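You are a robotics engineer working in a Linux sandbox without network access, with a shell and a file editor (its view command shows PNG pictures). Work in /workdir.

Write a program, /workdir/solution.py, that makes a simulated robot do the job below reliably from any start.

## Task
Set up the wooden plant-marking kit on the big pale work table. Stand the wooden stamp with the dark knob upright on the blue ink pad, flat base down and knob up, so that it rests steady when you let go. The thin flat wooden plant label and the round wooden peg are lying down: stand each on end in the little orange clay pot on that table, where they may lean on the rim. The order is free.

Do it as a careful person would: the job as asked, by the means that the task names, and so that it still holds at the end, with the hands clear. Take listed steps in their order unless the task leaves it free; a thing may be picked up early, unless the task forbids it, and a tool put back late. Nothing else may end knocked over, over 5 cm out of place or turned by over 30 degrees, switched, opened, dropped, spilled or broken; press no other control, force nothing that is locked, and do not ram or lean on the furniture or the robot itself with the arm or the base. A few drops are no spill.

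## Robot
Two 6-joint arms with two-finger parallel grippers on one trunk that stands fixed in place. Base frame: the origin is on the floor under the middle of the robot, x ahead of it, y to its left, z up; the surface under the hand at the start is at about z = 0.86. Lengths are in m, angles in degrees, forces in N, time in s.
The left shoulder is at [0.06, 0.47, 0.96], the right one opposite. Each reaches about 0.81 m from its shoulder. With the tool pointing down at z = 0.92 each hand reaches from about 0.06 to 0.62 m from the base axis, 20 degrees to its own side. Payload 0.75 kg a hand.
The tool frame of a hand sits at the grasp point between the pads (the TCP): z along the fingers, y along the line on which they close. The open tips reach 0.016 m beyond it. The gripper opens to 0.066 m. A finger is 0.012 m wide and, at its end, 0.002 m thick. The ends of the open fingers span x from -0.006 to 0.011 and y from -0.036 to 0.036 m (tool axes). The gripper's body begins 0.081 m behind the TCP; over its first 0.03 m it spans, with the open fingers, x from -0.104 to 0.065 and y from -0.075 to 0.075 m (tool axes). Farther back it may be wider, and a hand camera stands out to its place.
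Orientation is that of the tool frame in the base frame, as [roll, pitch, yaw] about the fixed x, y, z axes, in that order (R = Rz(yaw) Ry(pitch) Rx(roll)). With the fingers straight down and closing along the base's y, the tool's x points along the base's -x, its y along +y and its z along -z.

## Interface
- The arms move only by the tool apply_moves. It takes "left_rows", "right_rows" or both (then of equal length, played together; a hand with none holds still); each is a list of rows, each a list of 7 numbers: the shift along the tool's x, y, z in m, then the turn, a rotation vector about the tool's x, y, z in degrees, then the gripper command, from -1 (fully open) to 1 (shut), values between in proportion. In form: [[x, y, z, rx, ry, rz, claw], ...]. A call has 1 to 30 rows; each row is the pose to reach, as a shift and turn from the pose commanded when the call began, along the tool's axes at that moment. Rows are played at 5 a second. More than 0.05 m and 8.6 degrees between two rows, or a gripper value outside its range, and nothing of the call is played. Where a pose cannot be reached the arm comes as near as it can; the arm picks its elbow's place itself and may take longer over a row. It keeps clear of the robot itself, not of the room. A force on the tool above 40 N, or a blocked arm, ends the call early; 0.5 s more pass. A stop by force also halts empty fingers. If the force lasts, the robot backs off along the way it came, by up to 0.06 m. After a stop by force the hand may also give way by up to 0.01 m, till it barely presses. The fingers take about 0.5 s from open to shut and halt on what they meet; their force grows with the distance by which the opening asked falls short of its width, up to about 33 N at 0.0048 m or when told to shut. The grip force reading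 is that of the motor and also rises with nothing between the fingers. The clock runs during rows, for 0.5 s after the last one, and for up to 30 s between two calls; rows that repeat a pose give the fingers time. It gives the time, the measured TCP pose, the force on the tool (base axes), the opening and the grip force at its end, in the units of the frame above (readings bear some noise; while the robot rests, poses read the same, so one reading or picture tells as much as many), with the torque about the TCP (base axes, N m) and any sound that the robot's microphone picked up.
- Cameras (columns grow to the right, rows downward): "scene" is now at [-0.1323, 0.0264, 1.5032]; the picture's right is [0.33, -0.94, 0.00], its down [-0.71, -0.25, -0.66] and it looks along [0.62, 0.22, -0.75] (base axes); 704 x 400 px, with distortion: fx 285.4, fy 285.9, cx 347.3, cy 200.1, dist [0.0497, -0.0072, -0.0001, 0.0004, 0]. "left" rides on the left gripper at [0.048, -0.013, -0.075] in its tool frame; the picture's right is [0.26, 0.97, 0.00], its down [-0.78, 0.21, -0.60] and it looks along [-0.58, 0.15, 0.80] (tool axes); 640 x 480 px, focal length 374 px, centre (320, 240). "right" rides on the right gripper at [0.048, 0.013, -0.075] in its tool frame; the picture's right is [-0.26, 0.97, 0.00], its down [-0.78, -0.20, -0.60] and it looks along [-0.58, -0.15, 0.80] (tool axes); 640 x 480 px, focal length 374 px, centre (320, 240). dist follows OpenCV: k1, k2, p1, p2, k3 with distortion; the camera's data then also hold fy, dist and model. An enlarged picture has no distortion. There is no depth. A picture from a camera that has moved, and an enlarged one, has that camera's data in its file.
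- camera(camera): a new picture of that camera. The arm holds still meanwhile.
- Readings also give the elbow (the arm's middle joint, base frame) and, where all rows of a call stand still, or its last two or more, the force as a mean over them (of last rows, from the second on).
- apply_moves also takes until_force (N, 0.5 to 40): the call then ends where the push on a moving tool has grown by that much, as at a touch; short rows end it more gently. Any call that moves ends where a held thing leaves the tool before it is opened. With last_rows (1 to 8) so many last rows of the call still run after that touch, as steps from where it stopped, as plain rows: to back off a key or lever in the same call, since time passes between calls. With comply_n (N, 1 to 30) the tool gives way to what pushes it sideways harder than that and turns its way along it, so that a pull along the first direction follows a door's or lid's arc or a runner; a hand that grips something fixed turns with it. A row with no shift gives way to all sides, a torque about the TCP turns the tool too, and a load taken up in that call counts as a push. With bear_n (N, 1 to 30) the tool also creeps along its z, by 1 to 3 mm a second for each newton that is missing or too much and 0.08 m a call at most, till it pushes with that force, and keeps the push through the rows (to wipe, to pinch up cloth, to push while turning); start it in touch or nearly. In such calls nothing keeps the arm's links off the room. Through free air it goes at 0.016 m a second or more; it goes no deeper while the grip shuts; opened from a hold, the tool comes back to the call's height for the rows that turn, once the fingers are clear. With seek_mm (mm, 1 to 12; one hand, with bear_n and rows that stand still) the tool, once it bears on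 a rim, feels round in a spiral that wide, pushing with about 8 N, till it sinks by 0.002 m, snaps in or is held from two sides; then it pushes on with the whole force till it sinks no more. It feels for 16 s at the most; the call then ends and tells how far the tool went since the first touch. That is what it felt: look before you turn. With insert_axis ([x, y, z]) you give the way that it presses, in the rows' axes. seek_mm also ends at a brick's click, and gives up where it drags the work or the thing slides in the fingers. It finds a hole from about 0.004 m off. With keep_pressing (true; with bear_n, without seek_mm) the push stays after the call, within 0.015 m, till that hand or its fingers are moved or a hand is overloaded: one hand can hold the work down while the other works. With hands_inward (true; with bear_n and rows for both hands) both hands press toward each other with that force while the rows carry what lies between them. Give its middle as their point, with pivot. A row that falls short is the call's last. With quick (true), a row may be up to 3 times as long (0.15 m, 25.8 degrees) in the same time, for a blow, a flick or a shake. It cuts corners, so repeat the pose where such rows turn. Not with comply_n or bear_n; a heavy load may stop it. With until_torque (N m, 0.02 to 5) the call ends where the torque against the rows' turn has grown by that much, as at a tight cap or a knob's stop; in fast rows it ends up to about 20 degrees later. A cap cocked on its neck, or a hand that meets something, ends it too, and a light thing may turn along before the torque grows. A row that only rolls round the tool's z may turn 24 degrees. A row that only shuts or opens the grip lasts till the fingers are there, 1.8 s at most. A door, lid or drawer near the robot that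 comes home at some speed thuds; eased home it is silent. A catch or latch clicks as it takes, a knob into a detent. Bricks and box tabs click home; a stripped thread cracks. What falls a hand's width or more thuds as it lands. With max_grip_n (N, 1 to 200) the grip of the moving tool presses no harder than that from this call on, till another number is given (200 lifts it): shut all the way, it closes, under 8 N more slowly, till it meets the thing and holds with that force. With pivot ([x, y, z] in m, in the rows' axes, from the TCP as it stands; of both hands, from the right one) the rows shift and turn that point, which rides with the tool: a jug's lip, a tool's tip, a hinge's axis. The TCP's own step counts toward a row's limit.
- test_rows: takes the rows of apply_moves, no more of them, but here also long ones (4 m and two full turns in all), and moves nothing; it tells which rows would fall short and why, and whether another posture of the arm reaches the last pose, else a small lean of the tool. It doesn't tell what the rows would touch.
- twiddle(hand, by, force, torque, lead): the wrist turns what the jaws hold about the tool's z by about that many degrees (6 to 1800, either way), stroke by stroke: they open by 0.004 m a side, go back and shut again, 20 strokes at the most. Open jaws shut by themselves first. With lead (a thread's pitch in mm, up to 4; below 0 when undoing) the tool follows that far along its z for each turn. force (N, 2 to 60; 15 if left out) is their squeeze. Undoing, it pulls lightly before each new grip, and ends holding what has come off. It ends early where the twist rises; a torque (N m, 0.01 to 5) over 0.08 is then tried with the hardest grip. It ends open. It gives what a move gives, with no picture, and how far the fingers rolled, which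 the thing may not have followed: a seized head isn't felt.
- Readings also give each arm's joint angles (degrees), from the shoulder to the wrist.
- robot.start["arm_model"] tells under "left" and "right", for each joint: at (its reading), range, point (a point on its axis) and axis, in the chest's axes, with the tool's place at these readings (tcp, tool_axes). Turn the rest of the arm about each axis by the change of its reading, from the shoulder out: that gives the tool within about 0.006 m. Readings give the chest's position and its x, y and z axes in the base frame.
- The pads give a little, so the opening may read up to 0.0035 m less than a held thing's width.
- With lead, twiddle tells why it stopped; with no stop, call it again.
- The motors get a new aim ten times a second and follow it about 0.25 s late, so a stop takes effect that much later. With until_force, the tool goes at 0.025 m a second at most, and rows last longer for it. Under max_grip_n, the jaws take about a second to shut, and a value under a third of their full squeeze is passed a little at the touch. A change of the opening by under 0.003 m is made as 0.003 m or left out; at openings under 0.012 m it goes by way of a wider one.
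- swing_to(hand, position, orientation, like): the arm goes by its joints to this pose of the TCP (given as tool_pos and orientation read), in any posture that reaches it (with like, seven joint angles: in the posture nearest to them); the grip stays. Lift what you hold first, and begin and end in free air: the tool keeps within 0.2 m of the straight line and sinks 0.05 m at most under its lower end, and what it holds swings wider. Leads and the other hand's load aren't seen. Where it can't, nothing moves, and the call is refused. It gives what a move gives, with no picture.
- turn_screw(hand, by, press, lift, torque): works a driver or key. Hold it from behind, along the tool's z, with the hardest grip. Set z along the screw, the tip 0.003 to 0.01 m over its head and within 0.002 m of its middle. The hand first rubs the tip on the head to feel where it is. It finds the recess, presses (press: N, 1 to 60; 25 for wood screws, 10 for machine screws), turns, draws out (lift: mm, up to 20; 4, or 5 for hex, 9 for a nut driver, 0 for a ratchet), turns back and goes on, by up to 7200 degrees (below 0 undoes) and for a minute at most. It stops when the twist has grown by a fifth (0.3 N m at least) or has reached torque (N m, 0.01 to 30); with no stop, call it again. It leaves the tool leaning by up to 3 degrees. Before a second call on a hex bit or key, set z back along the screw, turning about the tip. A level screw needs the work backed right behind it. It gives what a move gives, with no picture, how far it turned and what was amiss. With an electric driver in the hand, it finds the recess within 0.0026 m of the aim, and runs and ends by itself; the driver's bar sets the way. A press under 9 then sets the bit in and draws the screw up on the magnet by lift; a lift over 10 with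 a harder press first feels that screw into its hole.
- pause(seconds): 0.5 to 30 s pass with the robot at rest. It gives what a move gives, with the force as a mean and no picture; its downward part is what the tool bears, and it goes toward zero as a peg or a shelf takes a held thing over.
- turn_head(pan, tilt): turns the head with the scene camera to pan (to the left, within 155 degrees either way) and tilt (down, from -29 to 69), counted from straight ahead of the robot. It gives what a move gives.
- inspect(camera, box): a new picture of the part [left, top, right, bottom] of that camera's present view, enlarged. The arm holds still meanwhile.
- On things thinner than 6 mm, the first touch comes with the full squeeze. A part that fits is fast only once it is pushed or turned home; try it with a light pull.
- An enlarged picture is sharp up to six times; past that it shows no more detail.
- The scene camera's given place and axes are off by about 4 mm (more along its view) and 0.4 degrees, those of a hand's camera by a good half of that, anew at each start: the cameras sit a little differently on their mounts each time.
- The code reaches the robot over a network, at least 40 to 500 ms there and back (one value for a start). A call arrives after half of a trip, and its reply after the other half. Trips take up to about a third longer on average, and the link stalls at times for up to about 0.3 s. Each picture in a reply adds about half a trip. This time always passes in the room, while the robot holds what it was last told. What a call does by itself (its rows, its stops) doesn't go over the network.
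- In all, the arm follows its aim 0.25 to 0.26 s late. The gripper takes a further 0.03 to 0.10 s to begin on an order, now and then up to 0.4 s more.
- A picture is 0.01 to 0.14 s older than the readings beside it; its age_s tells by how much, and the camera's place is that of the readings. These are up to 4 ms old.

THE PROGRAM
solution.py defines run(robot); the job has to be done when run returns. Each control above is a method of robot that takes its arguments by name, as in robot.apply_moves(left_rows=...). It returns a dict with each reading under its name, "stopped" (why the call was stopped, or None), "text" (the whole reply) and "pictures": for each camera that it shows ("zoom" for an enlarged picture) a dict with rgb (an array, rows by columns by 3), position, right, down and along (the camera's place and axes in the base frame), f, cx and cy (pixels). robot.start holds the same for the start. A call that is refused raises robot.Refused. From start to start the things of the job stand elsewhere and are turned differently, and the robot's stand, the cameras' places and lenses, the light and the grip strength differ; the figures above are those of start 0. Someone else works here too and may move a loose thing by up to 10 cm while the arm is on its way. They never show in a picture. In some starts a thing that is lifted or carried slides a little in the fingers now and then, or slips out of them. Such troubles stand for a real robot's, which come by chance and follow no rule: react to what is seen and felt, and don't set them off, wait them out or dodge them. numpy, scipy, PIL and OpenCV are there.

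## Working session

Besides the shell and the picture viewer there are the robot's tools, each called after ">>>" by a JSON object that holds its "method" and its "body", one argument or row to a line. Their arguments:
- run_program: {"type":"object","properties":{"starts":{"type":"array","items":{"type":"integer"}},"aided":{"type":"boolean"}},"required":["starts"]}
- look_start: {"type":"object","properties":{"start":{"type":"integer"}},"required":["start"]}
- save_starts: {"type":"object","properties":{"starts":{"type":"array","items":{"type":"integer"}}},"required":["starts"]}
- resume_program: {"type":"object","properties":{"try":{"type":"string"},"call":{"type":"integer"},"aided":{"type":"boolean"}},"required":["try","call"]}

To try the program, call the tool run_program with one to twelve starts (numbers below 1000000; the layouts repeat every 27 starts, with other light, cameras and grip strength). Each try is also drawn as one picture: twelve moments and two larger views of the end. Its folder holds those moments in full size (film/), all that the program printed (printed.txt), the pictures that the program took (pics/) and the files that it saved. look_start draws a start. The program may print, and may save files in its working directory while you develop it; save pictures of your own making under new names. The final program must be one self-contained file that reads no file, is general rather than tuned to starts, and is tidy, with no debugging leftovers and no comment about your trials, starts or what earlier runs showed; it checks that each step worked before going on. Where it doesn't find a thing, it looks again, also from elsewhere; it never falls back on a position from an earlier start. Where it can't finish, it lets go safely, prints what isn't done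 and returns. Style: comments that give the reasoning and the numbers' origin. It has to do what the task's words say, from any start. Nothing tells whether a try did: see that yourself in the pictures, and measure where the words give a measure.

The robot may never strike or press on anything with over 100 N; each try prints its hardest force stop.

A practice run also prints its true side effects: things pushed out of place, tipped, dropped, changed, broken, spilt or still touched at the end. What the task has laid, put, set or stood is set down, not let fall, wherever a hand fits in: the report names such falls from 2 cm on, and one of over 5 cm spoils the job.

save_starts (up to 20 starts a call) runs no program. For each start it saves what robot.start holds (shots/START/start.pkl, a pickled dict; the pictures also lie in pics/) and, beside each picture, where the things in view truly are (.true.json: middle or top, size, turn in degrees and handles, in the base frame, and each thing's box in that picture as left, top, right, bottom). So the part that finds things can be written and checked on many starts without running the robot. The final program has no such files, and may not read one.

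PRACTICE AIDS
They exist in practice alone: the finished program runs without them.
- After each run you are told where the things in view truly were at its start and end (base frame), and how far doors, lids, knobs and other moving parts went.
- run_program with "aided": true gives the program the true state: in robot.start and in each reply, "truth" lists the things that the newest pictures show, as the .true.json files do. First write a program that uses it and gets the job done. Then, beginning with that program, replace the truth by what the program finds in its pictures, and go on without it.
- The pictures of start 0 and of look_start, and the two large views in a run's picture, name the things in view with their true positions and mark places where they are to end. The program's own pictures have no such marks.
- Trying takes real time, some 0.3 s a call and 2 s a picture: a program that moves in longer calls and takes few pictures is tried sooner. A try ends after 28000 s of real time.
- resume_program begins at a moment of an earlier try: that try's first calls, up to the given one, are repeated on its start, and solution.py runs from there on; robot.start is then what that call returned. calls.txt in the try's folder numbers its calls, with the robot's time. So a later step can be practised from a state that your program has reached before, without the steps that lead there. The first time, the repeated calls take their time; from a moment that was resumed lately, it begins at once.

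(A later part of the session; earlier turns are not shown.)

>>> {"method": "run_program", "body": {
  "starts": [100,101,102,103,104,105,106,107,108,109,110,111],
  "aided": true
}}

```text
start 100: the program ran to its end; ended at 200 s after 147 calls; force stops 0; side effects: none; picture: runs/023_start100/film.png
truly, at the start (base frame, m): rubber stamp middle [0.383, 0.142, 0.896], turned 15.0 degrees; ink pad middle [0.495, 0.124, 0.867], turned -62.0 degrees; dolly peg middle [0.483, -0.238, 0.867], turned 41.0 degrees; seedling pot middle [0.513, -0.119, 0.894], turned 10.0 degrees; plant label middle [0.387, -0.083, 0.862], turned -9.0 degrees; coffee mill crank middle [0.669, 0.06, 1.051], turned to 0.0 degrees (shut 0.0, open 360.0)
truly, at the end (base frame, m): rubber stamp middle [0.497, 0.124, 0.911], turned -46.0 degrees; ink pad middle [0.495, 0.124, 0.867], turned -62.0 degrees; dolly peg middle [0.519, -0.137, 0.914], turned 119.0 degrees; seedling pot middle [0.513, -0.119, 0.894], turned 10.0 degrees; plant label middle [0.511, -0.095, 0.92], turned -177.0 degrees
truly, parts that move: coffee mill crank turns from 0 (shut) to 360 (open) degrees: 0 at the start, 0 to 0 on the way, 0 at the end; grain mill crank turns from 0 (shut) to 360 (open) degrees: 0 at the start, 0 to 0 on the way, 0 at the end; nutcracker ram slides from 0 (shut) to 60 (open) mm: 0 at the start, 0 to 0 on the way, 0 at the end; citrus press ram slides from 0 (shut) to 75 (open) mm: 0 at the start, 0 to 0 on the way, 0 at the end; nutcracker lever turns from 0 (shut) to 110 (open) degrees: 0 at the start, 0 to 0 on the way, 0 at the end; citrus press lever turns from 0 (shut) to 110 (open) degrees: 0 at the start, 0 to 0 on the way, 0 at the end
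51 Trying again: the peg is not where it was.
147 Done: the stamp stands on the pad, the peg and the label in the pot.

start 101: the program ran to its end; ended at 227 s after 128 calls; force stops 0; side effects: none; picture: runs/023_start101/film.png
truly, at the start (base frame, m): rubber stamp middle [0.379, 0.096, 0.896], turned -99.0 degrees; ink pad middle [0.487, 0.003, 0.867], turned 72.0 degrees; dolly peg middle [0.507, -0.284, 0.867], turned -118.0 degrees; seedling pot middle [0.477, -0.147, 0.894], turned 29.0 degrees; plant label middle [0.315, -0.02, 0.862], turned 172.0 degrees; coffee mill crank middle [0.669, 0.06, 1.051], turned to 0.0 degrees (shut 0.0, open 360.0); citrus press ram middle [0.7, -0.3, 1.122], slid to 0.0 (shut 0.0, open 0.075)
truly, at the end (base frame, m): rubber stamp middle [0.484, 0.005, 0.911], turned -115.0 degrees; ink pad middle [0.487, 0.003, 0.867], turned 72.0 degrees; dolly peg middle [0.472, -0.129, 0.913], turned -73.0 degrees; seedling pot middle [0.477, -0.147, 0.894], turned 29.0 degrees; plant label middle [0.471, -0.17, 0.921], turned -14.0 degrees
truly, parts that move: coffee mill crank turns from 0 (shut) to 360 (open) degrees: 0 at the start, 0 to 0 on the way, 0 at the end; citrus press ram slides from 0 (shut) to 75 (open) mm: 0 at the start, 0 to 0 on the way, 0 at the end; grain mill crank turns from 0 (shut) to 360 (open) degrees: 0 at the start, 0 to 0 on the way, 0 at the end; nutcracker ram slides from 0 (shut) to 60 (open) mm: 0 at the start, 0 to 0 on the way, 0 at the end; nutcracker lever turns from 0 (shut) to 110 (open) degrees: 0 at the start, 0 to 0 on the way, 0 at the end; citrus press lever turns from 0 (shut) to 110 (open) degrees: 0 at the start, 0 to 0 on the way, 0 at the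 end
128 Done: the stamp stands on the pad, the peg and the label in the pot.

start 102: the program ran to its end; ended at 209 s after 160 calls; force stops 0; side effects: none; picture: runs/023_start102/film.png
truly, at the start (base frame, m): rubber stamp middle [0.381, 0.322, 0.896], turned 51.0 degrees; ink pad middle [0.536, 0.352, 0.867], turned 15.0 degrees; dolly peg middle [0.369, -0.144, 0.867], turned -72.0 degrees; seedling pot middle [0.61, 0.137, 0.894], turned -81.0 degrees; plant label middle [0.474, 0.136, 0.862], turned 139.0 degrees; nutcracker ram middle [0.65, -0.52, 1.05], slid to 0.0 (shut 0.0, open 0.06); grain mill crank middle [0.597, 0.457, 0.965], turned to 0.0 degrees (shut 0.0, open 360.0); coffee mill crank middle [0.619, 0.06, 1.051], turned to 0.0 degrees (shut 0.0, open 360.0); citrus press ram middle [0.65, -0.3, 1.122], slid to 0.0 (shut 0.0, open 0.075); nutcracker lever middle [0.715, -0.556, 1.182], turned to 0.0 degrees (shut 0.0, open 110.0)
truly, at the end (base frame, m): rubber stamp middle [0.54, 0.355, 0.911], turned 25.0 degrees; ink pad middle [0.536, 0.352, 0.867], turned 15.0 degrees; dolly peg middle [0.604, 0.159, 0.914], turned -64.0 degrees; seedling pot middle [0.61, 0.137, 0.894], turned -80.0 degrees; plant label middle [0.585, 0.132, 0.924], turned -82.0 degrees; grain mill crank middle [0.597, 0.457, 0.965], turned to 0.0 degrees (shut 0.0, open 360.0); nutcracker ram middle [0.65, -0.52, 1.05], slid to 0.0 (shut 0.0, open 0.06)
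truly, parts that move: nutcracker ram slides from 0 (shut) to 60 (open) mm: 0 at the start, 0 to 0 on the way, 0 at the end; grain mill crank turns from 0 (shut) to 360 (open) degrees: 0 at the start, 0 to 0 on the way, 0 at the end; coffee mill crank turns from 0 (shut) to 360 (open) degrees: 0 at the start, 0 to 0 on the way, -0 at the end; citrus press ram slides from 0 (shut) to 75 (open) mm: 0 at the start, 0 to 0 on the way, 0 at the end; nutcracker lever turns from 0 (shut) to 110 (open) degrees: 0 at the start, 0 to 0 on the way, 0 at the end
160 Done: the stamp stands on the pad, the peg and the label in the pot.

start 103: the program ran to its end; ended at 216 s after 138 calls; force stops 0; side effects: none; picture: runs/023_start103/film.png
truly, at the start (base frame, m): rubber stamp middle [0.244, -0.144, 0.896], turned -129.0 degrees; ink pad middle [0.581, -0.018, 0.867], turned 162.0 degrees; dolly peg middle [0.447, -0.423, 0.867], turned -52.0 degrees; seedling pot middle [0.423, -0.225, 0.894], turned -95.0 degrees; plant label middle [0.287, -0.053, 0.862], turned 169.0 degrees; grain mill crank middle [0.597, 0.357, 0.965], turned to 0.0 degrees (shut 0.0, open 360.0); citrus press ram middle [0.65, -0.4, 1.122], slid to 0.0 (shut 0.0, open 0.075); coffee mill crank middle [0.619, -0.04, 1.051], turned to 0.0 degrees (shut 0.0, open 360.0); drinking glass middle [0.65, -0.4, 0.91], turned -71.0 degrees
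truly, at the end (base frame, m): rubber stamp middle [0.577, -0.008, 0.911], turned 180.0 degrees; ink pad middle [0.581, -0.018, 0.867], turned 162.0 degrees; dolly peg middle [0.411, -0.209, 0.914], turned -63.0 degrees; seedling pot middle [0.423, -0.225, 0.894], turned -95.0 degrees; plant label middle [0.442, -0.241, 0.922], turned -128.0 degrees; nutcracker ram middle [0.65, -0.62, 1.05], slid to 0.0 (shut 0.0, open 0.06); citrus press ram middle [0.65, -0.4, 1.122], slid to 0.0 (shut 0.0, open 0.075); grain mill crank middle [0.597, 0.357, 0.965], turned to 0.0 degrees (shut 0.0, open 360.0)
truly, parts that move: grain mill crank turns from 0 (shut) to 360 (open) degrees: 0 at the start, 0 to 0 on the way, 0 at the end; citrus press ram slides from 0 (shut) to 75 (open) mm: 0 at the start, 0 to 0 on the way, 0 at the end; coffee mill crank turns from 0 (shut) to 360 (open) degrees: 0 at the start, 0 to 0 on the way, 0 at the end; nutcracker ram slides from 0 (shut) to 60 (open) mm: 0 at the start, 0 to 0 on the way, 0 at the end; nutcracker lever turns from 0 (shut) to 110 (open) degrees: 0 at the start, 0 to 0 on the way, 0 at the end; citrus press lever turns from 0 (shut) to 110 (open) degrees: 0 at the start, 0 to 0 on the way, 0 at the end
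138 Done: the stamp stands on the pad, the peg and the label in the pot.

start 104: the program ran to its end; ended at 206 s after 143 calls; force stops 0; side effects: none; picture: runs/023_start104/film.png
truly, at the start (base frame, m): rubber stamp middle [0.251, 0.01, 0.896], turned 48.0 degrees; ink pad middle [0.41, 0.145, 0.867], turned -179.0 degrees; dolly peg middle [0.461, -0.224, 0.867], turned 48.0 degrees; seedling pot middle [0.359, -0.065, 0.894], turned -167.0 degrees; plant label middle [0.286, -0.122, 0.862], turned 168.0 degrees; coffee mill crank middle [0.619, 0.01, 1.051], turned to 0.0 degrees (shut 0.0, open 360.0); citrus press ram middle [0.65, -0.35, 1.122], slid to 0.0 (shut 0.0, open 0.075)
truly, at the end (base frame, m): rubber stamp middle [0.407, 0.144, 0.911], turned 15.0 degrees; ink pad middle [0.41, 0.145, 0.867], turned -179.0 degrees; dolly peg middle [0.351, -0.048, 0.916], turned 116.0 degrees; seedling pot middle [0.359, -0.065, 0.894], turned -166.0 degrees; plant label middle [0.368, -0.09, 0.924], turned 23.0 degrees; grain mill crank middle [0.597, 0.407, 0.965], turned to 0.0 degrees (shut 0.0, open 360.0); nutcracker ram middle [0.65, -0.57, 1.05], slid to 0.0 (shut 0.0, open 0.06)
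truly, parts that move: coffee mill crank turns from 0 (shut) to 360 (open) degrees: 0 at the start, 0 to 0 on the way, 0 at the end; citrus press ram slides from 0 (shut) to 75 (open) mm: 0 at the start, 0 to 0 on the way, 0 at the end; grain mill crank turns from 0 (shut) to 360 (open) degrees: 0 at the start, 0 to 0 on the way, 0 at the end; nutcracker ram slides from 0 (shut) to 60 (open) mm: 0 at the start, 0 to 0 on the way, 0 at the end; citrus press lever turns from 0 (shut) to 110 (open) degrees: 0 at the start, 0 to 0 on the way, 0 at the end; nutcracker lever turns from 0 (shut) to 110 (open) degrees: 0 at the start, 0 to 0 on the way, 0 at the end
143 Done: the stamp stands on the pad, the peg and the label in the pot.

start 105: the program ran to its end; ended at 423 s after 252 calls; force stops 0; side effects: none; picture: runs/023_start105/film.png
truly, at the start (base frame, m): rubber stamp middle [0.429, 0.445, 0.896], turned -6.0 degrees; ink pad middle [0.441, 0.359, 0.867], turned -90.0 degrees; dolly peg middle [0.303, 0.047, 0.867], turned 145.0 degrees; seedling pot middle [0.298, 0.17, 0.894], turned 159.0 degrees; plant label middle [0.328, 0.345, 0.862], turned 7.0 degrees; grain mill crank middle [0.597, 0.407, 0.965], turned to 0.0 degrees (shut 0.0, open 360.0); citrus press ram middle [0.65, -0.35, 1.122], slid to 0.0 (shut 0.0, open 0.075); nutcracker ram middle [0.65, -0.57, 1.05], slid to 0.0 (shut 0.0, open 0.06); nutcracker lever middle [0.715, -0.606, 1.182], turned to 0.0 degrees (shut 0.0, open 110.0); citrus press lever middle [0.716, -0.386, 1.294], turned to 0.0 degrees (shut 0.0, open 110.0)
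truly, at the end (base frame, m): rubber stamp middle [0.436, 0.359, 0.911], turned -70.0 degrees; ink pad middle [0.441, 0.359, 0.867], turned -90.0 degrees; dolly peg middle [0.315, 0.187, 0.914], turned 46.0 degrees; seedling pot middle [0.299, 0.174, 0.894], turned 158.0 degrees; plant label middle [0.289, 0.198, 0.924], turned 20.0 degrees; nutcracker ram middle [0.65, -0.57, 1.05], slid to 0.0 (shut 0.0, open 0.06); grain mill crank middle [0.597, 0.407, 0.965], turned to 0.0 degrees (shut 0.0, open 360.0)
truly, parts that move: grain mill crank turns from 0 (shut) to 360 (open) degrees: 0 at the start, 0 to 0 on the way, 0 at the end; citrus press ram slides from 0 (shut) to 75 (open) mm: 0 at the start, 0 to 0 on the way, 0 at the end; nutcracker ram slides from 0 (shut) to 60 (open) mm: 0 at the start, 0 to 0 on the way, 0 at the end; nutcracker lever turns from 0 (shut) to 110 (open) degrees: 0 at the start, 0 to 0 on the way, 0 at the end; citrus press lever turns from 0 (shut) to 110 (open) degrees: 0 at the start, 0 to 0 on the way, 0 at the end; coffee mill crank turns from 0 (shut) to 360 (open) degrees: 0 at the start, 0 to 0 on the way, 0 at the end
54 Trying again: the peg is not where it was.
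252 Done: the stamp stands on the pad, the peg and the label in the pot.

start 106: the program ran to its end; ended at 181 s after 141 calls; force stops 0; side effects: none; picture: runs/023_start106/film.png
truly, at the start (base frame, m): rubber stamp middle [0.358, 0.199, 0.896], turned 58.0 degrees; ink pad middle [0.446, 0.183, 0.867], turned -61.0 degrees; dolly peg middle [0.455, -0.088, 0.867], turned -120.0 degrees; seedling pot middle [0.339, -0.015, 0.894], turned -24.0 degrees; plant label middle [0.225, 0.187, 0.862], turned -19.0 degrees; coffee mill crank middle [0.619, 0.01, 1.051], turned to 0.0 degrees (shut 0.0, open 360.0); grain mill crank middle [0.597, 0.407, 0.965], turned to 0.0 degrees (shut 0.0, open 360.0)
truly, at the end (base frame, m): rubber stamp middle [0.447, 0.182, 0.911], turned 101.0 degrees; ink pad middle [0.446, 0.183, 0.867], turned -61.0 degrees; dolly peg middle [0.326, 0.0, 0.916], turned 134.0 degrees; seedling pot middle [0.339, -0.015, 0.894], turned -24.0 degrees; plant label middle [0.361, -0.025, 0.921], turned -113.0 degrees; nutcracker ram middle [0.65, -0.57, 1.05], slid to 0.0 (shut 0.0, open 0.06); grain mill crank middle [0.597, 0.407, 0.965], turned to 0.0 degrees (shut 0.0, open 360.0)
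truly, parts that move: coffee mill crank turns from 0 (shut) to 360 (open) degrees: 0 at the start, 0 to 0 on the way, 0 at the end; grain mill crank turns from 0 (shut) to 360 (open) degrees: 0 at the start, 0 to 0 on the way, 0 at the end; nutcracker ram slides from 0 (shut) to 60 (open) mm: 0 at the start, 0 to 0 on the way, 0 at the end; citrus press ram slides from 0 (shut) to 75 (open) mm: 0 at the start, 0 to 0 on the way, 0 at the end; nutcracker lever turns from 0 (shut) to 110 (open) degrees: 0 at the start, 0 to 0 on the way, 0 at the end; citrus press lever turns from 0 (shut) to 110 (open) degrees: 0 at the start, 0 to 0 on the way, 0 at the end
141 Done: the stamp stands on the pad, the peg and the label in the pot.

start 107: the program ran to its end; ended at 206 s after 164 calls; force stops 0; side effects: none; picture: runs/023_start107/film.png
truly, at the start (base frame, m): rubber stamp middle [0.3, 0.091, 0.896], turned -180.0 degrees; ink pad middle [0.552, 0.068, 0.867], turned -132.0 degrees; dolly peg middle [0.423, -0.177, 0.867], turned -139.0 degrees; seedling pot middle [0.518, -0.068, 0.894], turned -3.0 degrees; plant label middle [0.349, 0.002, 0.862], turned -22.0 degrees; coffee mill crank middle [0.669, -0.04, 1.051], turned to 0.0 degrees (shut 0.0, open 360.0)
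truly, at the end (base frame, m): rubber stamp middle [0.553, 0.069, 0.911], turned -130.0 degrees; ink pad middle [0.552, 0.068, 0.867], turned -132.0 degrees; dolly peg middle [0.519, -0.049, 0.913], turned -101.0 degrees; seedling pot middle [0.518, -0.068, 0.894], turned -3.0 degrees; plant label middle [0.533, -0.087, 0.921], turned -144.0 degrees
truly, parts that move: coffee mill crank turns from 0 (shut) to 360 (open) degrees: 0 at the start, 0 to 0 on the way, 0 at the end; grain mill crank turns from 0 (shut) to 360 (open) degrees: 0 at the start, 0 to 0 on the way, 0 at the end; citrus press ram slides from 0 (shut) to 75 (open) mm: 0 at the start, 0 to 0 on the way, 0 at the end; nutcracker ram slides from 0 (shut) to 60 (open) mm: 0 at the start, 0 to 0 on the way, 0 at the end; citrus press lever turns from 0 (shut) to 110 (open) degrees: 0 at the start, 0 to 0 on the way, 0 at the end; nutcracker lever turns from 0 (shut) to 110 (open) degrees: 0 at the start, 0 to 0 on the way, 0 at the end
164 Done: the stamp stands on the pad, the peg and the label in the pot.

start 108: the program ran to its end; ended at 274 s after 152 calls; force stops 0; side effects: none; picture: runs/023_start108/film.png
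truly, at the start (base frame, m): rubber stamp middle [0.306, 0.234, 0.896], turned -30.0 degrees; ink pad middle [0.546, 0.146, 0.867], turned -108.0 degrees; dolly peg middle [0.368, -0.087, 0.867], turned 133.0 degrees; seedling pot middle [0.358, 0.096, 0.894], turned 80.0 degrees; plant label middle [0.258, -0.02, 0.862], turned -145.0 degrees; coffee mill crank middle [0.619, -0.04, 1.051], turned to 0.0 degrees (shut 0.0, open 360.0); grain mill crank middle [0.597, 0.357, 0.965], turned to 0.0 degrees (shut 0.0, open 360.0)
truly, at the end (base frame, m): rubber stamp middle [0.548, 0.147, 0.911], turned -92.0 degrees; ink pad middle [0.546, 0.146, 0.867], turned -108.0 degrees; dolly peg middle [0.351, 0.114, 0.916], turned 112.0 degrees; seedling pot middle [0.358, 0.096, 0.894], turned 80.0 degrees; plant label middle [0.366, 0.071, 0.923], turned 12.0 degrees; nutcracker ram middle [0.65, -0.62, 1.05], slid to 0.0 (shut 0.0, open 0.06); citrus press ram middle [0.65, -0.4, 1.122], slid to 0.0 (shut 0.0, open 0.075)
truly, parts that move: coffee mill crank turns from 0 (shut) to 360 (open) degrees: 0 at the start, 0 to 0 on the way, 0 at the end; grain mill crank turns from 0 (shut) to 360 (open) degrees: 0 at the start, 0 to 0 on the way, 0 at the end; nutcracker ram slides from 0 (shut) to 60 (open) mm: 0 at the start, 0 to 0 on the way, 0 at the end; citrus press ram slides from 0 (shut) to 75 (open) mm: 0 at the start, 0 to 0 on the way, 0 at the end; citrus press lever turns from 0 (shut) to 110 (open) degrees: 0 at the start, 0 to 0 on the way, 0 at the end; nutcracker lever turns from 0 (shut) to 110 (open) degrees: 0 at the start, 0 to 0 on the way, 0 at the end
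99 Trying again: the label is not where it was.
152 Done: the stamp stands on the pad, the peg and the label in the pot.

start 109: the program ran to its end; ended at 247 s after 147 calls; force stops 0; side effects: none; picture: runs/023_start109/film.png
truly, at the start (base frame, m): rubber stamp middle [0.285, 0.08, 0.896], turned -3.0 degrees; ink pad middle [0.518, 0.078, 0.867], turned 35.0 degrees; dolly peg middle [0.246, -0.28, 0.867], turned 84.0 degrees; seedling pot middle [0.343, -0.055, 0.894], turned 147.0 degrees; plant label middle [0.25, -0.019, 0.862], turned 173.0 degrees; coffee mill crank middle [0.619, -0.04, 1.051], turned to 0.0 degrees (shut 0.0, open 360.0); grain mill crank middle [0.597, 0.358, 0.965], turned to 0.0 degrees (shut 0.0, open 360.0)
truly, at the end (base frame, m): rubber stamp middle [0.518, 0.077, 0.911], turned 50.0 degrees; ink pad middle [0.518, 0.078, 0.867], turned 35.0 degrees; dolly peg middle [0.336, -0.036, 0.916], turned 122.0 degrees; seedling pot middle [0.343, -0.055, 0.894], turned 147.0 degrees; plant label middle [0.356, -0.075, 0.92], turned 33.0 degrees; nutcracker ram middle [0.65, -0.62, 1.05], slid to 0.0 (shut 0.0, open 0.06); citrus press ram middle [0.65, -0.4, 1.122], slid to 0.0 (shut 0.0, open 0.075); grain mill crank middle [0.597, 0.358, 0.965], turned to 0.0 degrees (shut 0.0, open 360.0)
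truly, parts that move: coffee mill crank turns from 0 (shut) to 360 (open) degrees: 0 at the start, 0 to 0 on the way, 0 at the end; grain mill crank turns from 0 (shut) to 360 (open) degrees: 0 at the start, 0 to 0 on the way, 0 at the end; nutcracker ram slides from 0 (shut) to 60 (open) mm: 0 at the start, 0 to 0 on the way, 0 at the end; citrus press ram slides from 0 (shut) to 75 (open) mm: 0 at the start, 0 to 0 on the way, 0 at the end; citrus press lever turns from 0 (shut) to 110 (open) degrees: 0 at the start, 0 to 0 on the way, 0 at the end; nutcracker lever turns from 0 (shut) to 110 (open) degrees: 0 at the start, 0 to 0 on the way, 0 at the end
96 Trying again: the label is not where it was.
147 Done: the stamp stands on the pad, the peg and the label in the pot.

start 110: the program ran to its end; ended at 169 s after 137 calls; force stops 0; side effects: none; picture: runs/023_start110/film.png
truly, at the start (base frame, m): rubber stamp middle [0.371, 0.433, 0.896], turned 23.0 degrees; ink pad middle [0.435, 0.327, 0.867], turned -162.0 degrees; dolly peg middle [0.287, 0.056, 0.867], turned 128.0 degrees; seedling pot middle [0.479, 0.159, 0.894], turned 8.0 degrees; plant label middle [0.25, 0.229, 0.862], turned 130.0 degrees; grain mill crank middle [0.597, 0.407, 0.965], turned to 0.0 degrees (shut 0.0, open 360.0); citrus press ram middle [0.65, -0.35, 1.122], slid to 0.0 (shut 0.0, open 0.075); nutcracker ram middle [0.65, -0.57, 1.05], slid to 0.0 (shut 0.0, open 0.06); nutcracker lever middle [0.715, -0.606, 1.182], turned to 0.0 degrees (shut 0.0, open 110.0); drinking glass middle [0.65, -0.35, 0.91], turned -71.0 degrees
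truly, at the end (base frame, m): rubber stamp middle [0.431, 0.328, 0.911], turned 20.0 degrees; ink pad middle [0.435, 0.327, 0.867], turned -162.0 degrees; dolly peg middle [0.478, 0.14, 0.914], turned 91.0 degrees; seedling pot middle [0.479, 0.159, 0.894], turned 8.0 degrees; plant label middle [0.485, 0.183, 0.92], turned 166.0 degrees; nutcracker ram middle [0.65, -0.57, 1.05], slid to 0.0 (shut 0.0, open 0.06); grain mill crank middle [0.597, 0.407, 0.965], turned to 0.0 degrees (shut 0.0, open 360.0)
truly, parts that move: grain mill crank turns from 0 (shut) to 360 (open) degrees: 0 at the start, 0 to 0 on the way, 0 at the end; citrus press ram slides from 0 (shut) to 75 (open) mm: 0 at the start, 0 to 0 on the way, 0 at the end; nutcracker ram slides from 0 (shut) to 60 (open) mm: 0 at the start, 0 to 0 on the way, 0 at the end; nutcracker lever turns from 0 (shut) to 110 (open) degrees: 0 at the start, 0 to 0 on the way, 0 at the end; coffee mill crank turns from 0 (shut) to 360 (open) degrees: 0 at the start, 0 to 0 on the way, 0 at the end
137 Done: the stamp stands on the pad, the peg and the label in the pot.

start 111: the program ran to its end; ended at 201 s after 134 calls; force stops 0; side effects: none; picture: runs/023_start111/film.png
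truly, at the start (base frame, m): rubber stamp middle [0.401, 0.294, 0.896], turned -23.0 degrees; ink pad middle [0.512, 0.231, 0.867], turned 166.0 degrees; dolly peg middle [0.335, -0.014, 0.867], turned -136.0 degrees; seedling pot middle [0.346, 0.169, 0.894], turned -84.0 degrees; plant label middle [0.245, 0.132, 0.862], turned -122.0 degrees; citrus press ram middle [0.65, -0.4, 1.122], slid to 0.0 (shut 0.0, open 0.075); grain mill crank middle [0.597, 0.357, 0.965], turned to 0.0 degrees (shut 0.0, open 360.0); nutcracker ram middle [0.65, -0.62, 1.05], slid to 0.0 (shut 0.0, open 0.06); drinking glass middle [0.65, -0.4, 0.91], turned -71.0 degrees
truly, at the end (base frame, m): rubber stamp middle [0.516, 0.23, 0.911], turned -2.0 degrees; ink pad middle [0.512, 0.231, 0.867], turned 166.0 degrees; dolly peg middle [0.363, 0.184, 0.913], turned -141.0 degrees; seedling pot middle [0.35, 0.17, 0.894], turned -80.0 degrees; plant label middle [0.329, 0.156, 0.921], turned -56.0 degrees; nutcracker ram middle [0.65, -0.62, 1.05], slid to 0.0 (shut 0.0, open 0.06); citrus press ram middle [0.65, -0.4, 1.122], slid to 0.0 (shut 0.0, open 0.075)
truly, parts that move: citrus press ram slides from 0 (shut) to 75 (open) mm: 0 at the start, 0 to 0 on the way, 0 at the end; grain mill crank turns from 0 (shut) to 360 (open) degrees: 0 at the start, 0 to 0 on the way, 0 at the end; nutcracker ram slides from 0 (shut) to 60 (open) mm: 0 at the start, 0 to 0 on the way, 0 at the end; coffee mill crank turns from 0 (shut) to 360 (open) degrees: 0 at the start, 0 to 0 on the way, 0 at the end
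134 Done: the stamp stands on the pad, the peg and the label in the pot.
```

```bash
cd /workdir && python3 dev/sm.py 023; python3 dev/nm.py 023; cat runs/023_start105/events.txt | cut -c1-170 | head -120
```

```text
023_start100 |stamp g24.8 c0.7 mh-1,1,2,-1,-2,-0 mh-0,-1,1,-0,0,-0 loT0.2 |label |peg BFalse <51 the peg is not where it was.> |label |peg loT0.6 g11.2 c0.7 mh-3,2,3,0,-2,-0 mhNO loF-3.9 p:10/0.72 |label loT0.7 g16.8 c3.1 mh1,1,0,-0,-0,0 mh-1,0,1,0,0,0 loF-5.4 p:9/0.72 l:25/0.76 p:9/0.72 <147 Done: the stamp stands on the pad,>
023_start101 |stamp g23.2 c0.1 mh-1,-0,2,0,-1,0 mh1,0,1,-0,-0,0 loT-1.7 |label |peg loT0.4 g11.0 c1.0 mh1,-2,-1,0,1,-1 mh-2,-4,-2,0,-1,-0 loF-3.2 p:164/0.69 |label loT-2.6 g17.1 c3.8 mh0,-2,-2,0,1,-0 mh2,1,-0,0,0,0 loF-3.8 p:164/0.70 l:23/0.87 p:164/0.70 <128 Done: the stamp stands on the pad,>
023_start102 |stamp g22.6 c0.4 mh-1,-1,-1,0,-2,2 mh2,3,0,-0,3,2 loT3.3 |label |peg loT1.5 g10.7 c4.5 mhNO mh2,-3,-5,0,0,0 ASIDE c4.4 mh-2,5,6,-0,-0,-0 mh-1,1,-1,-0,-0,-0 loT-1.1 p:16/0.76 |label loT-2.3 g16.6 c3.9 mhNO p:16/0.74 mh-1,4,3,-0,-0,1 ASIDE c4.3 mhNO mhNO BNone loF-3.7 p:13/0.73 l:14/0.86 p:16/0.71 <160 Done: the stamp stands on the pad,>
023_start103 |stamp g26.0 c7.8 mh8,-9,6,1,-3,2 mh1,2,0,-0,0,1 loT0.7 |label |peg loT1. g10.9 c0.9 mh-1,-4,-4,0,1,-1 mh-3,-13,-12,0,3,-2 loF-3.7 p:14/0.76 |label loT-3.6 g17.0 c1.7 mhNO p:15/0.74 mh-6,-0,4,-1,-2,1 ASIDE c1.8 mhNO mhNO loT-0.4 p:14/0.73 l:23/0.84 p:14/0.73 <138 Done: the stamp stands on the pad,>
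023_start104 |stamp g21.9 c0.6 mh-3,-2,2,0,-7,1 c0.1 mh-3,-2,0,0,-3,0 mh0,2,-0,-0,-1,0 loT-5.2 |label |peg loT-2.1 g10.8 c3.5 mh-1,-1,3,0,-0,-0 mhNO loT0.6 p:11/0.74 |label loT-3.9 g16.8 c3.2 mhNO p:11/0.75 mh-0,0,0,-0,1,-0 ASIDE c2.4 mh-0,0,0,-0,0,0 mh-1,-7,-11,0,2,-1 loF-3.2 p:11/0.74 l:18/0.72 l:18/0.72 <143 Done: the stamp stands on the pad,>
023_start105 |stamp g22.8 c0.4 mh2,7,-2,-2,0,1 mh3,-0,-0,-2,2,0 loT-2.2 |label |peg BFalse <54 the peg is not where it was.> |label |peg loT2.2 g10.8 c1.5 mh-2,8,3,-0,-3,1 mh2,3,-8,-0,3,1 loF-2.7 p:2/0.60 |label loT1.4 g16.8 loT-1.5 p:2/0.61 |label loT1.7 g16.8 loT0.4 p:2/0.61 |label loT1.6 g16.8 c9.1 mh-4,4,15,-0,-8,0 c7.3 mh0,0,-0,-0,0,-0 mh-1,-0,2,0,-1,0 BFalse p:155/0.53 mh0,-1,-0,-0,-0,-0 ASIDE c3.8 mh2,2,-0,-0,0,-0 mh-1,-1,3,-0,-1,-0 loF-4.4 p:25/0.73 l:16/0.86 p:25/0.73 <252 Done: the stamp stands on the pad,>
023_start106 |stamp g23.5 c0.3 mh2,-2,-4,0,1,2 mh0,2,-0,-0,-1,1 loT-0.9 |label |peg loT0.2 g10.9 c2.2 mhNO mh-0,4,-1,-1,0,2 ASIDE c1.3 mh-2,-6,0,1,-0,-1 mh-1,0,1,0,-1,-0 loT-2.1 p:11/0.79 |label loT-1.7 g16.8 c1.9 mh-0,-0,1,0,-0,0 mhNO loF-2.5 p:11/0.79 l:19/0.86 p:11/0.79 <141 Done: the stamp stands on the pad,>
023_start107 |stamp g24.8 c0.5 mh-2,0,1,0,-2,-1 mh-0,0,0,0,-0,-1 loT-2.1 |label |peg loT4.3 g11.1 c1.6 mh-1,-1,-1,-0,1,0 mhNO loT-1.9 p:157/0.69 |label loT-3.5 g17.0 c2.0 mhNO p:157/0.69 mh-0,1,4,0,-3,1 ASIDE c2.6 mh-2,1,2,-0,-2,-0 mhNO loF-5.2 p:23/0.69 l:22/0.82 p:154/0.78 <164 Done: the stamp stands on the pad,>
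023_start108 |stamp g22.7 c0.7 mh2,6,1,-1,-0,-0 mh1,1,0,-0,0,-0 loT0.2 |label |peg loT-1.8 g10.9 c2.0 mh-5,-5,0,-0,-1,0 mhNO loF-3.2 p:14/0.63 |label BFalse <99 the label is not where it was.> p:14/0.64 |label loT-3. g16.8 c3.2 mh-6,-2,9,0,-4,0 mh-0,1,-0,0,-0,1 loF-4. p:14/0.63 l:18/0.84 p:14/0.63 <152 Done: the stamp stands on the pad,>
023_start109 |stamp g23.9 c0.4 mh1,-2,2,0,-1,-1 mh-0,-0,1,0,-1,-1 loT-1.7 |label |peg loT-0.5 g10.6 c2.7 mh2,-0,-5,0,-1,-0 mhNO loT-1.3 p:10/0.72 |label BFalse <96 the label is not where it was.> p:10/0.72 |label loT-0.2 g16.7 c1.4 mh-6,1,6,0,-4,-0 mhNO loT-1.6 p:10/0.72 l:24/0.85 p:10/0.72 <147 Done: the stamp stands on the pad,>
023_start110 |stamp g23.2 c0.2 mh0,0,2,-0,3,-1 mh1,-1,0,-0,-0,-0 loT-2.1 |label |peg loT1.5 g11.0 c1.5 mh-0,2,2,-0,-1,1 mh-0,-0,1,-0,-1,0 loF-3. p:13/0.57 |label loT-1.1 g16.7 c1.9 mh-3,-3,12,0,-5,-0 c1.0 mh0,0,-1,0,0,0 mh4,-2,0,0,2,-0 loT1.6 p:161/0.87 l:22/0.79 l:25/0.70 <137 Done: the stamp stands on the pad,>
023_start111 |stamp g22.4 c0.3 mh1,0,0,-0,0,-1 mh1,0,0,-0,1,-0 loT1.5 |label |peg loT6.2 g10.9 c0.9 mhNO mh1,-0,-0,0,-0,-0 ASIDE c0.8 mhNO mhNO loT-0.6 p:14/0.73 |label loT2.3 g16.8 c2.1 mh-1,4,-2,-0,-1,0 mh1,1,-2,0,2,-0 loF-3.2 p:14/0.73 l:25/0.70 l:25/0.70 <134 Done: the stamp stands on the pad,>
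023_start100 48:peg98
023_start101 
023_start102 
023_start103 
023_start104 
023_start105 51:peg77 222:pot6
023_start106 
023_start107 
023_start108 96:label48 97:label10
023_start109 92:label76 93:label21
023_start110 
023_start111 
  1   1.7 travel left [-23. -26.  95.   0. 110. -23.] miss [ 0.2 -0.3  0.1  0.1  0.2  0.1] open 0.0660
  2   3.3 travel right [-23. -26.  95.   0. 110. -23.] miss [ 0.2 -0.1 -0.1  0.1  0.  -0. ] open 0.0660
  8   4.8 find_bounds front 0.196 back 0.612 [(array([584.5,   8.9, 965. ]), np.float64(0.017)), (array([586.4, 404.7, 925. ]), np.float64(0.017))]
  9   4.8 find pad [432.4 354.  867.5] lean 0
 10   4.8 find pot [291.3 166.7 894. ] lean 0
 11   4.8 find stamp [418.9 438.4 896. ] lean 0
 12   4.8 find peg [295.7  45.  867. ] lean 90
 13   4.8 find label [320.6 340.2 862. ] lean 90
 13   4.8 plan_transfer left stamp cost 0.2 tilt 30 
 13   4.8 plan_transfer right stamp cost inf tilt 0 DETOUR
 15  20.6 travel left [  -4.    4.   91.    6.   86. -120.] miss [-0.1  0.3 -0.5  0.   0.  -0.1] open 0.0660
 16  20.6 look left stamp ['label', 'pad', 'peg', 'pot', 'stamp'] [-13.3  -6.8   1. ] mm [ 0.6 -0.1 -3.7] deg
 16  20.6 confirm [0. 0. 0.]
 17  24.5 travel left [-12.   1. 113.  33.  64. -93.] miss [ 0.1  0.6 -0.4 -0.3  0.   0.4] open 0.0660
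 18  25.9 grip 0.066 -> 0.0660 0.0 N
 19  25.9 look left stamp ['label', 'pad', 'stamp'] [-0.   1.3  3.6] mm [0.3 0.2 0.2] deg
 19  25.9 confirm [0. 0. 0.]
 20  27.8 settle [419.2 437.8 939.8] miss [0.4 0.6 2.3] mm [-0.3 -0.2  0.1] deg
 21  27.8 look left stamp ['label', 'pad', 'stamp'] [-0.3  0.7  0.9] mm [ 0.1 -0.   0. ] deg
 21  27.8 confirm [0. 0. 0.]
 22  29.6 settle [419.2 437.8 919.8] miss [ 0.6 -1.1  0.1] mm [-0.2  0.1  0.1] deg
 23  31.3 grip 0.000 -> 0.0228 32.9 N
 24  33.3 plan_goal cost 0.4 tilt 30
 25  37.0 travel left [   4.   24.   81.   22.   96. -133.] miss [-0.2  0.1  0.  -0.2 -0.2  0.2] open 0.0223
 26  37.0 look left pad ['label', 'pot'] [ 2.5  2.  -2.4] mm [-0.1 -0.3 -0.3] deg
 27  37.0 in_place True pad
 27  37.0 see_hold True tool frame foot [ 2.1  7.3 -1.5] mm [-2.4  0.4  1.2] deg, middle [ 1.9  5.6 -1.4]
 29  40.2 settle [434.2 366.2 969.8] miss [-1.4 -1.7 -0.5] mm [-0.1  0.2 -0.2] deg
 31  42.5 settle [424.3 355.4 943.7] miss [-0.4 -0.9 -0.7] mm [0.1 0.1 0.2] deg
 32  42.5 see_hold True tool frame foot [ 2.7 -0.  -0.5] mm [-1.8  2.2  0.2] deg, middle [ 1.5 -1.   0.3]
 32  42.5 in_place True pad
 39  50.2 lower True [-3.2 -2.  -2.2] mm [-0.2  1.2  1. ] deg F [-14.4, 1.5, 1.2] steps [-4.  -2.2 -2.9 -2.1 -0.2 -0.3  0.2]
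 40  51.8 grip 0.046 -> 0.0465 0.0 N
 43  61.2 travel left [-23. -24.  95.   0. 108. -23.] miss [-0.4 -1.2  0.3  0.6 -0.7 -0.6] open 0.0465
 44  62.8 grip 0.066 -> 0.0660 0.0 N
 46  62.8 find pad [432.4 354.  867.5] lean 0
 46  62.8 find pot [291.3 166.7 894. ] lean 0
 47  62.8 find stamp [425.4 352.9 911. ] lean 0
 47  62.8 find peg [295.7  45.  867. ] lean 90
 47  62.8 find label [320.6 340.2 862. ] lean 90
 47  62.8 plan_transfer left label cost 1.1 tilt 28 
 47  62.8 plan_transfer right label cost inf tilt 10 DETOUR
 47  62.8 plan_transfer left peg cost 2.1 tilt 10 
 47  62.8 plan_transfer right peg cost 2.2 tilt 28 
 49  76.9 travel left [ 92.  40.  54. -38. 107.  84.] miss [ 0.  -0.1  1.7 -0.8  0.1  0.6] open 0.0660
 50  76.9 look left peg ['label', 'peg', 'pot', 'stamp'] [-2.6  4.7 -3.2] mm [-0.4  0.3  0.5] deg
 50  76.9 confirm [-0.  0.  0.]
 51  81.0 travel left [56. 47. 43.  4. 99. 21.] miss [ 0.5  0.8 -1.6 -0.7  0.8  0.2] open 0.0660
 52  82.6 grip 0.040 -> 0.0400 0.1 N
 53  82.6 look left peg [] [0. 0. 0.] mm [0. 0. 0.] deg
 54  82.6 in_place False peg
 54  82.6 PRINT Trying again: the peg is not where it was.
 56  90.9 travel left [-22. -24.  94.   0. 109. -22.] miss [-0.5  0.3 -0.3  0.8  0.1 -0.4] open 0.0400
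 57  92.5 grip 0.066 -> 0.0660 0.1 N
 59  92.5 find pad [432.4 354.  867.5] lean 0
 59  92.5 find pot [291.3 166.7 894. ] lean 0
 60  92.5 find stamp [425.6 353.  911. ] lean 0
 61  92.5 find peg [370.7  33.6 867. ] lean 90
 61  92.5 find label [320.6 340.2 862. ] lean 90
 61  92.5 plan_transfer left label cost 1.1 tilt 28 
 61  92.5 plan_transfer right label cost inf tilt 10 DETOUR
 61  92.5 plan_transfer left peg cost 2.7 tilt 10 
 61  92.5 plan_transfer right peg cost 4.9 tilt 28 
 64 111.7 travel left [  66.    1.  105.  -29.   43. -140.] miss [ 0.  -0.6 -0.2 -1.3  0.1  0.6] open 0.0660
 65 111.7 look left peg ['peg', 'pot'] [ 6.4  3.8 -0.5] mm [ 0.6 -0.4  0.2] deg
 65 111.7 confirm [ 0. -0. -0.]
 66 114.3 travel left [  57.   27.   79.   -4.   65. -155.] miss [ 0.6 -0.1  0.9  0.1 -0.2 -0. ] open 0.0660
 67 115.9 grip 0.040 -> 0.0400 0.1 N
 68 115.9 look left peg ['peg'] [-0.4 -0.6  0.4] mm [-0.  -0.1 -0.2] deg
 68 115.9 confirm [ 0. -0. -0.]
 69 117.6 settle [345.4  50.  896.2] miss [ 0.6 -0.7 -1.7] mm [-0.1 -0.4 -0. ] deg
 70 117.6 look left peg ['peg'] [-0.   0.1  0.1] mm [-0.1 -0.2 -0.1] deg
 70 117.6 confirm [-0.  0.  0.]
 74 122.1 settle [346.5  48.3 890.2] miss [ 0.3  0.6 -1.8] mm [ 0.1 -0.   0.1] deg
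 80 128.0 lower True [-1.4  2.   2.2] mm [0.3 0.1 0. ] deg F [-9.6, 13.4, 0.7] steps [-3.1 -3.3 -2.1 -1.6 -0.1  0.1]
 81 129.6 grip 0.000 -> 0.0108 33.1 N
 82 131.7 plan_goal cost 1.5 tilt 70
 84 138.1 travel left [  25.   15.  100.   63.   99. -124.] miss [ 0.2 -0.3 -0.6 -0.1 -0.9 -0.4] open 0.0108
 85 138.1 look left pot [] [0. 0. 0.] mm [0. 0. 0.] deg
 86 138.1 in_place True pot
 86 138.1 see_hold True tool frame foot [-1.5  7.7  3.4] mm [-0.3 -2.7  0.9] deg, middle [-1.   6.8  1. ]
 88 141.6 settle [ 281.6  173.4 1036.7] miss [-1.2  1.6 -1.2] mm [0.3 0.3 0.1] deg
 90 144.7 settle [273.6 169.1 961.7] miss [-0.7 -0.7 -1.2] mm [0.  0.1 0. ] deg
 91 144.7 see_hold True tool frame foot [ 1.5  3.3 -8.5] mm [-0.2  2.9  0.7] deg, middle [ 1.1  2.6 -6. ]
 91 144.7 in_place True pot
 95 149.3 lower False [-1.2  0.7 -2.7] mm [ 0.   0.1 -0.2] deg F [-1.4, -1.5, 3.9] steps [-3.1 -3.2 -2.7 -2.6]
 96 150.9 grip 0.030 -> 0.0299 0.0 N
 99 162.1 travel left [-22. -24.  94.   0. 110. -22.] miss [-0.2 -0.8  0.2  0.5  0.2 -0.9] open 0.0299
100 163.7 grip 0.066 -> 0.0658 0.0 N
102 163.7 find pad [432.4 354.  867.5] lean 0
103 163.7 find pot [288.3 166.4 894. ] lean 0
104 163.7 find stamp [425.6 353.  911. ] lean 0
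104 163.7 find None
104 163.7 find label [320.6 340.2 862. ] lean 90
105 163.7 search_pot peg [289.7 165.7 916.9] lean 2 c0.60 s0.91
105 163.7 plan_transfer left label cost 8.1 tilt 0 DETOUR
105 163.7 plan_transfer right label cost inf tilt 10 DETOUR
106 174.9 travel left [ 27. -19. 120.   3.  69. 126.] miss [ 0.  -0.2  0.   0.5  0.5  0.7] open 0.0658
107 174.9 look left label ['label', 'pad', 'stamp'] [ 3.  -8.6  1.9] mm [-0.2  0.4  0.1] deg
107 174.9 confirm [-0.  0.  0.]
108 177.1 travel left [ 16. -10. 129.   0.  61. 113.] miss [ 0.3 -0.5  0.  -0.5  0.2 -0.5] open 0.0658
109 178.6 grip 0.044 -> 0.0437 0.1 N
110 178.6 look left label ['label'] [ 0.5  0.8 -0.1] mm [-0.1  0.  -0. ] deg
110 178.6 confirm [-0.  0.  0.]
111 180.5 settle [314.4 387.3 896. ] miss [ 0.4  0.8 -1.7] mm [0.1 0.  0.3] deg
112 180.5 look left label ['label'] [ 0.3  0.5 -0.1] mm [-0.1  0.1  0.1] deg
112 180.5 confirm [-0.  0.  0.]
113 182.1 settle [318.3 386.2 890.1] miss [-0.5 -0.2  0. ] mm [-0.2  0.4  0.2] deg
120 189.1 lower True [-1.1 -2.   1.4] mm [-0.4 -0.2  0.1] deg F [-6.6, -0.1, 3.5] steps [-0.8 -2.8 -3.7 -3.8 -1.6 -0.2  0.2]
121 190.7 grip 0.000 -> 0.0168 33.0 N
122 192.7 free_spot label [286.  40. 862.] lean 90
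124 215.2 travel left [61. 38. 59.  0. 83.  8.] miss [-0.4  1.4 -1.3 -0.4  0.1 -0.2] open 0.0168
128 219.7 settle [315.2   1.3 890.4] miss [-0.5 -0.3  1.1] mm [ 0.  -0.2  0.2] deg
136 227.6 lower True [-0.7 -0.7 -1.5] mm [ 0.  -0.   0.2] deg F [-6.8, 11.8, 1.2] steps [-5.8 -0.9 -4.2 -0.5 -5.  -0.3  0.   0. ]
137 229.2 grip 0.034 -> 0.0338 0.1 N
141 240.1 travel left [-24. -24.  94.   0. 110. -24.] miss [-0.4 -2.2  0.7  1.  -0.6 -0.4] open 0.0338
142 241.7 grip 0.066 -> 0.0658 0.1 N
144 241.7 find pad [432.4 354.  867.5] lean 0
144 241.7 find pot [288.3 166.4 894. ] lean 0
145 241.7 find stamp [425.6 353.  911. ] lean 0
```

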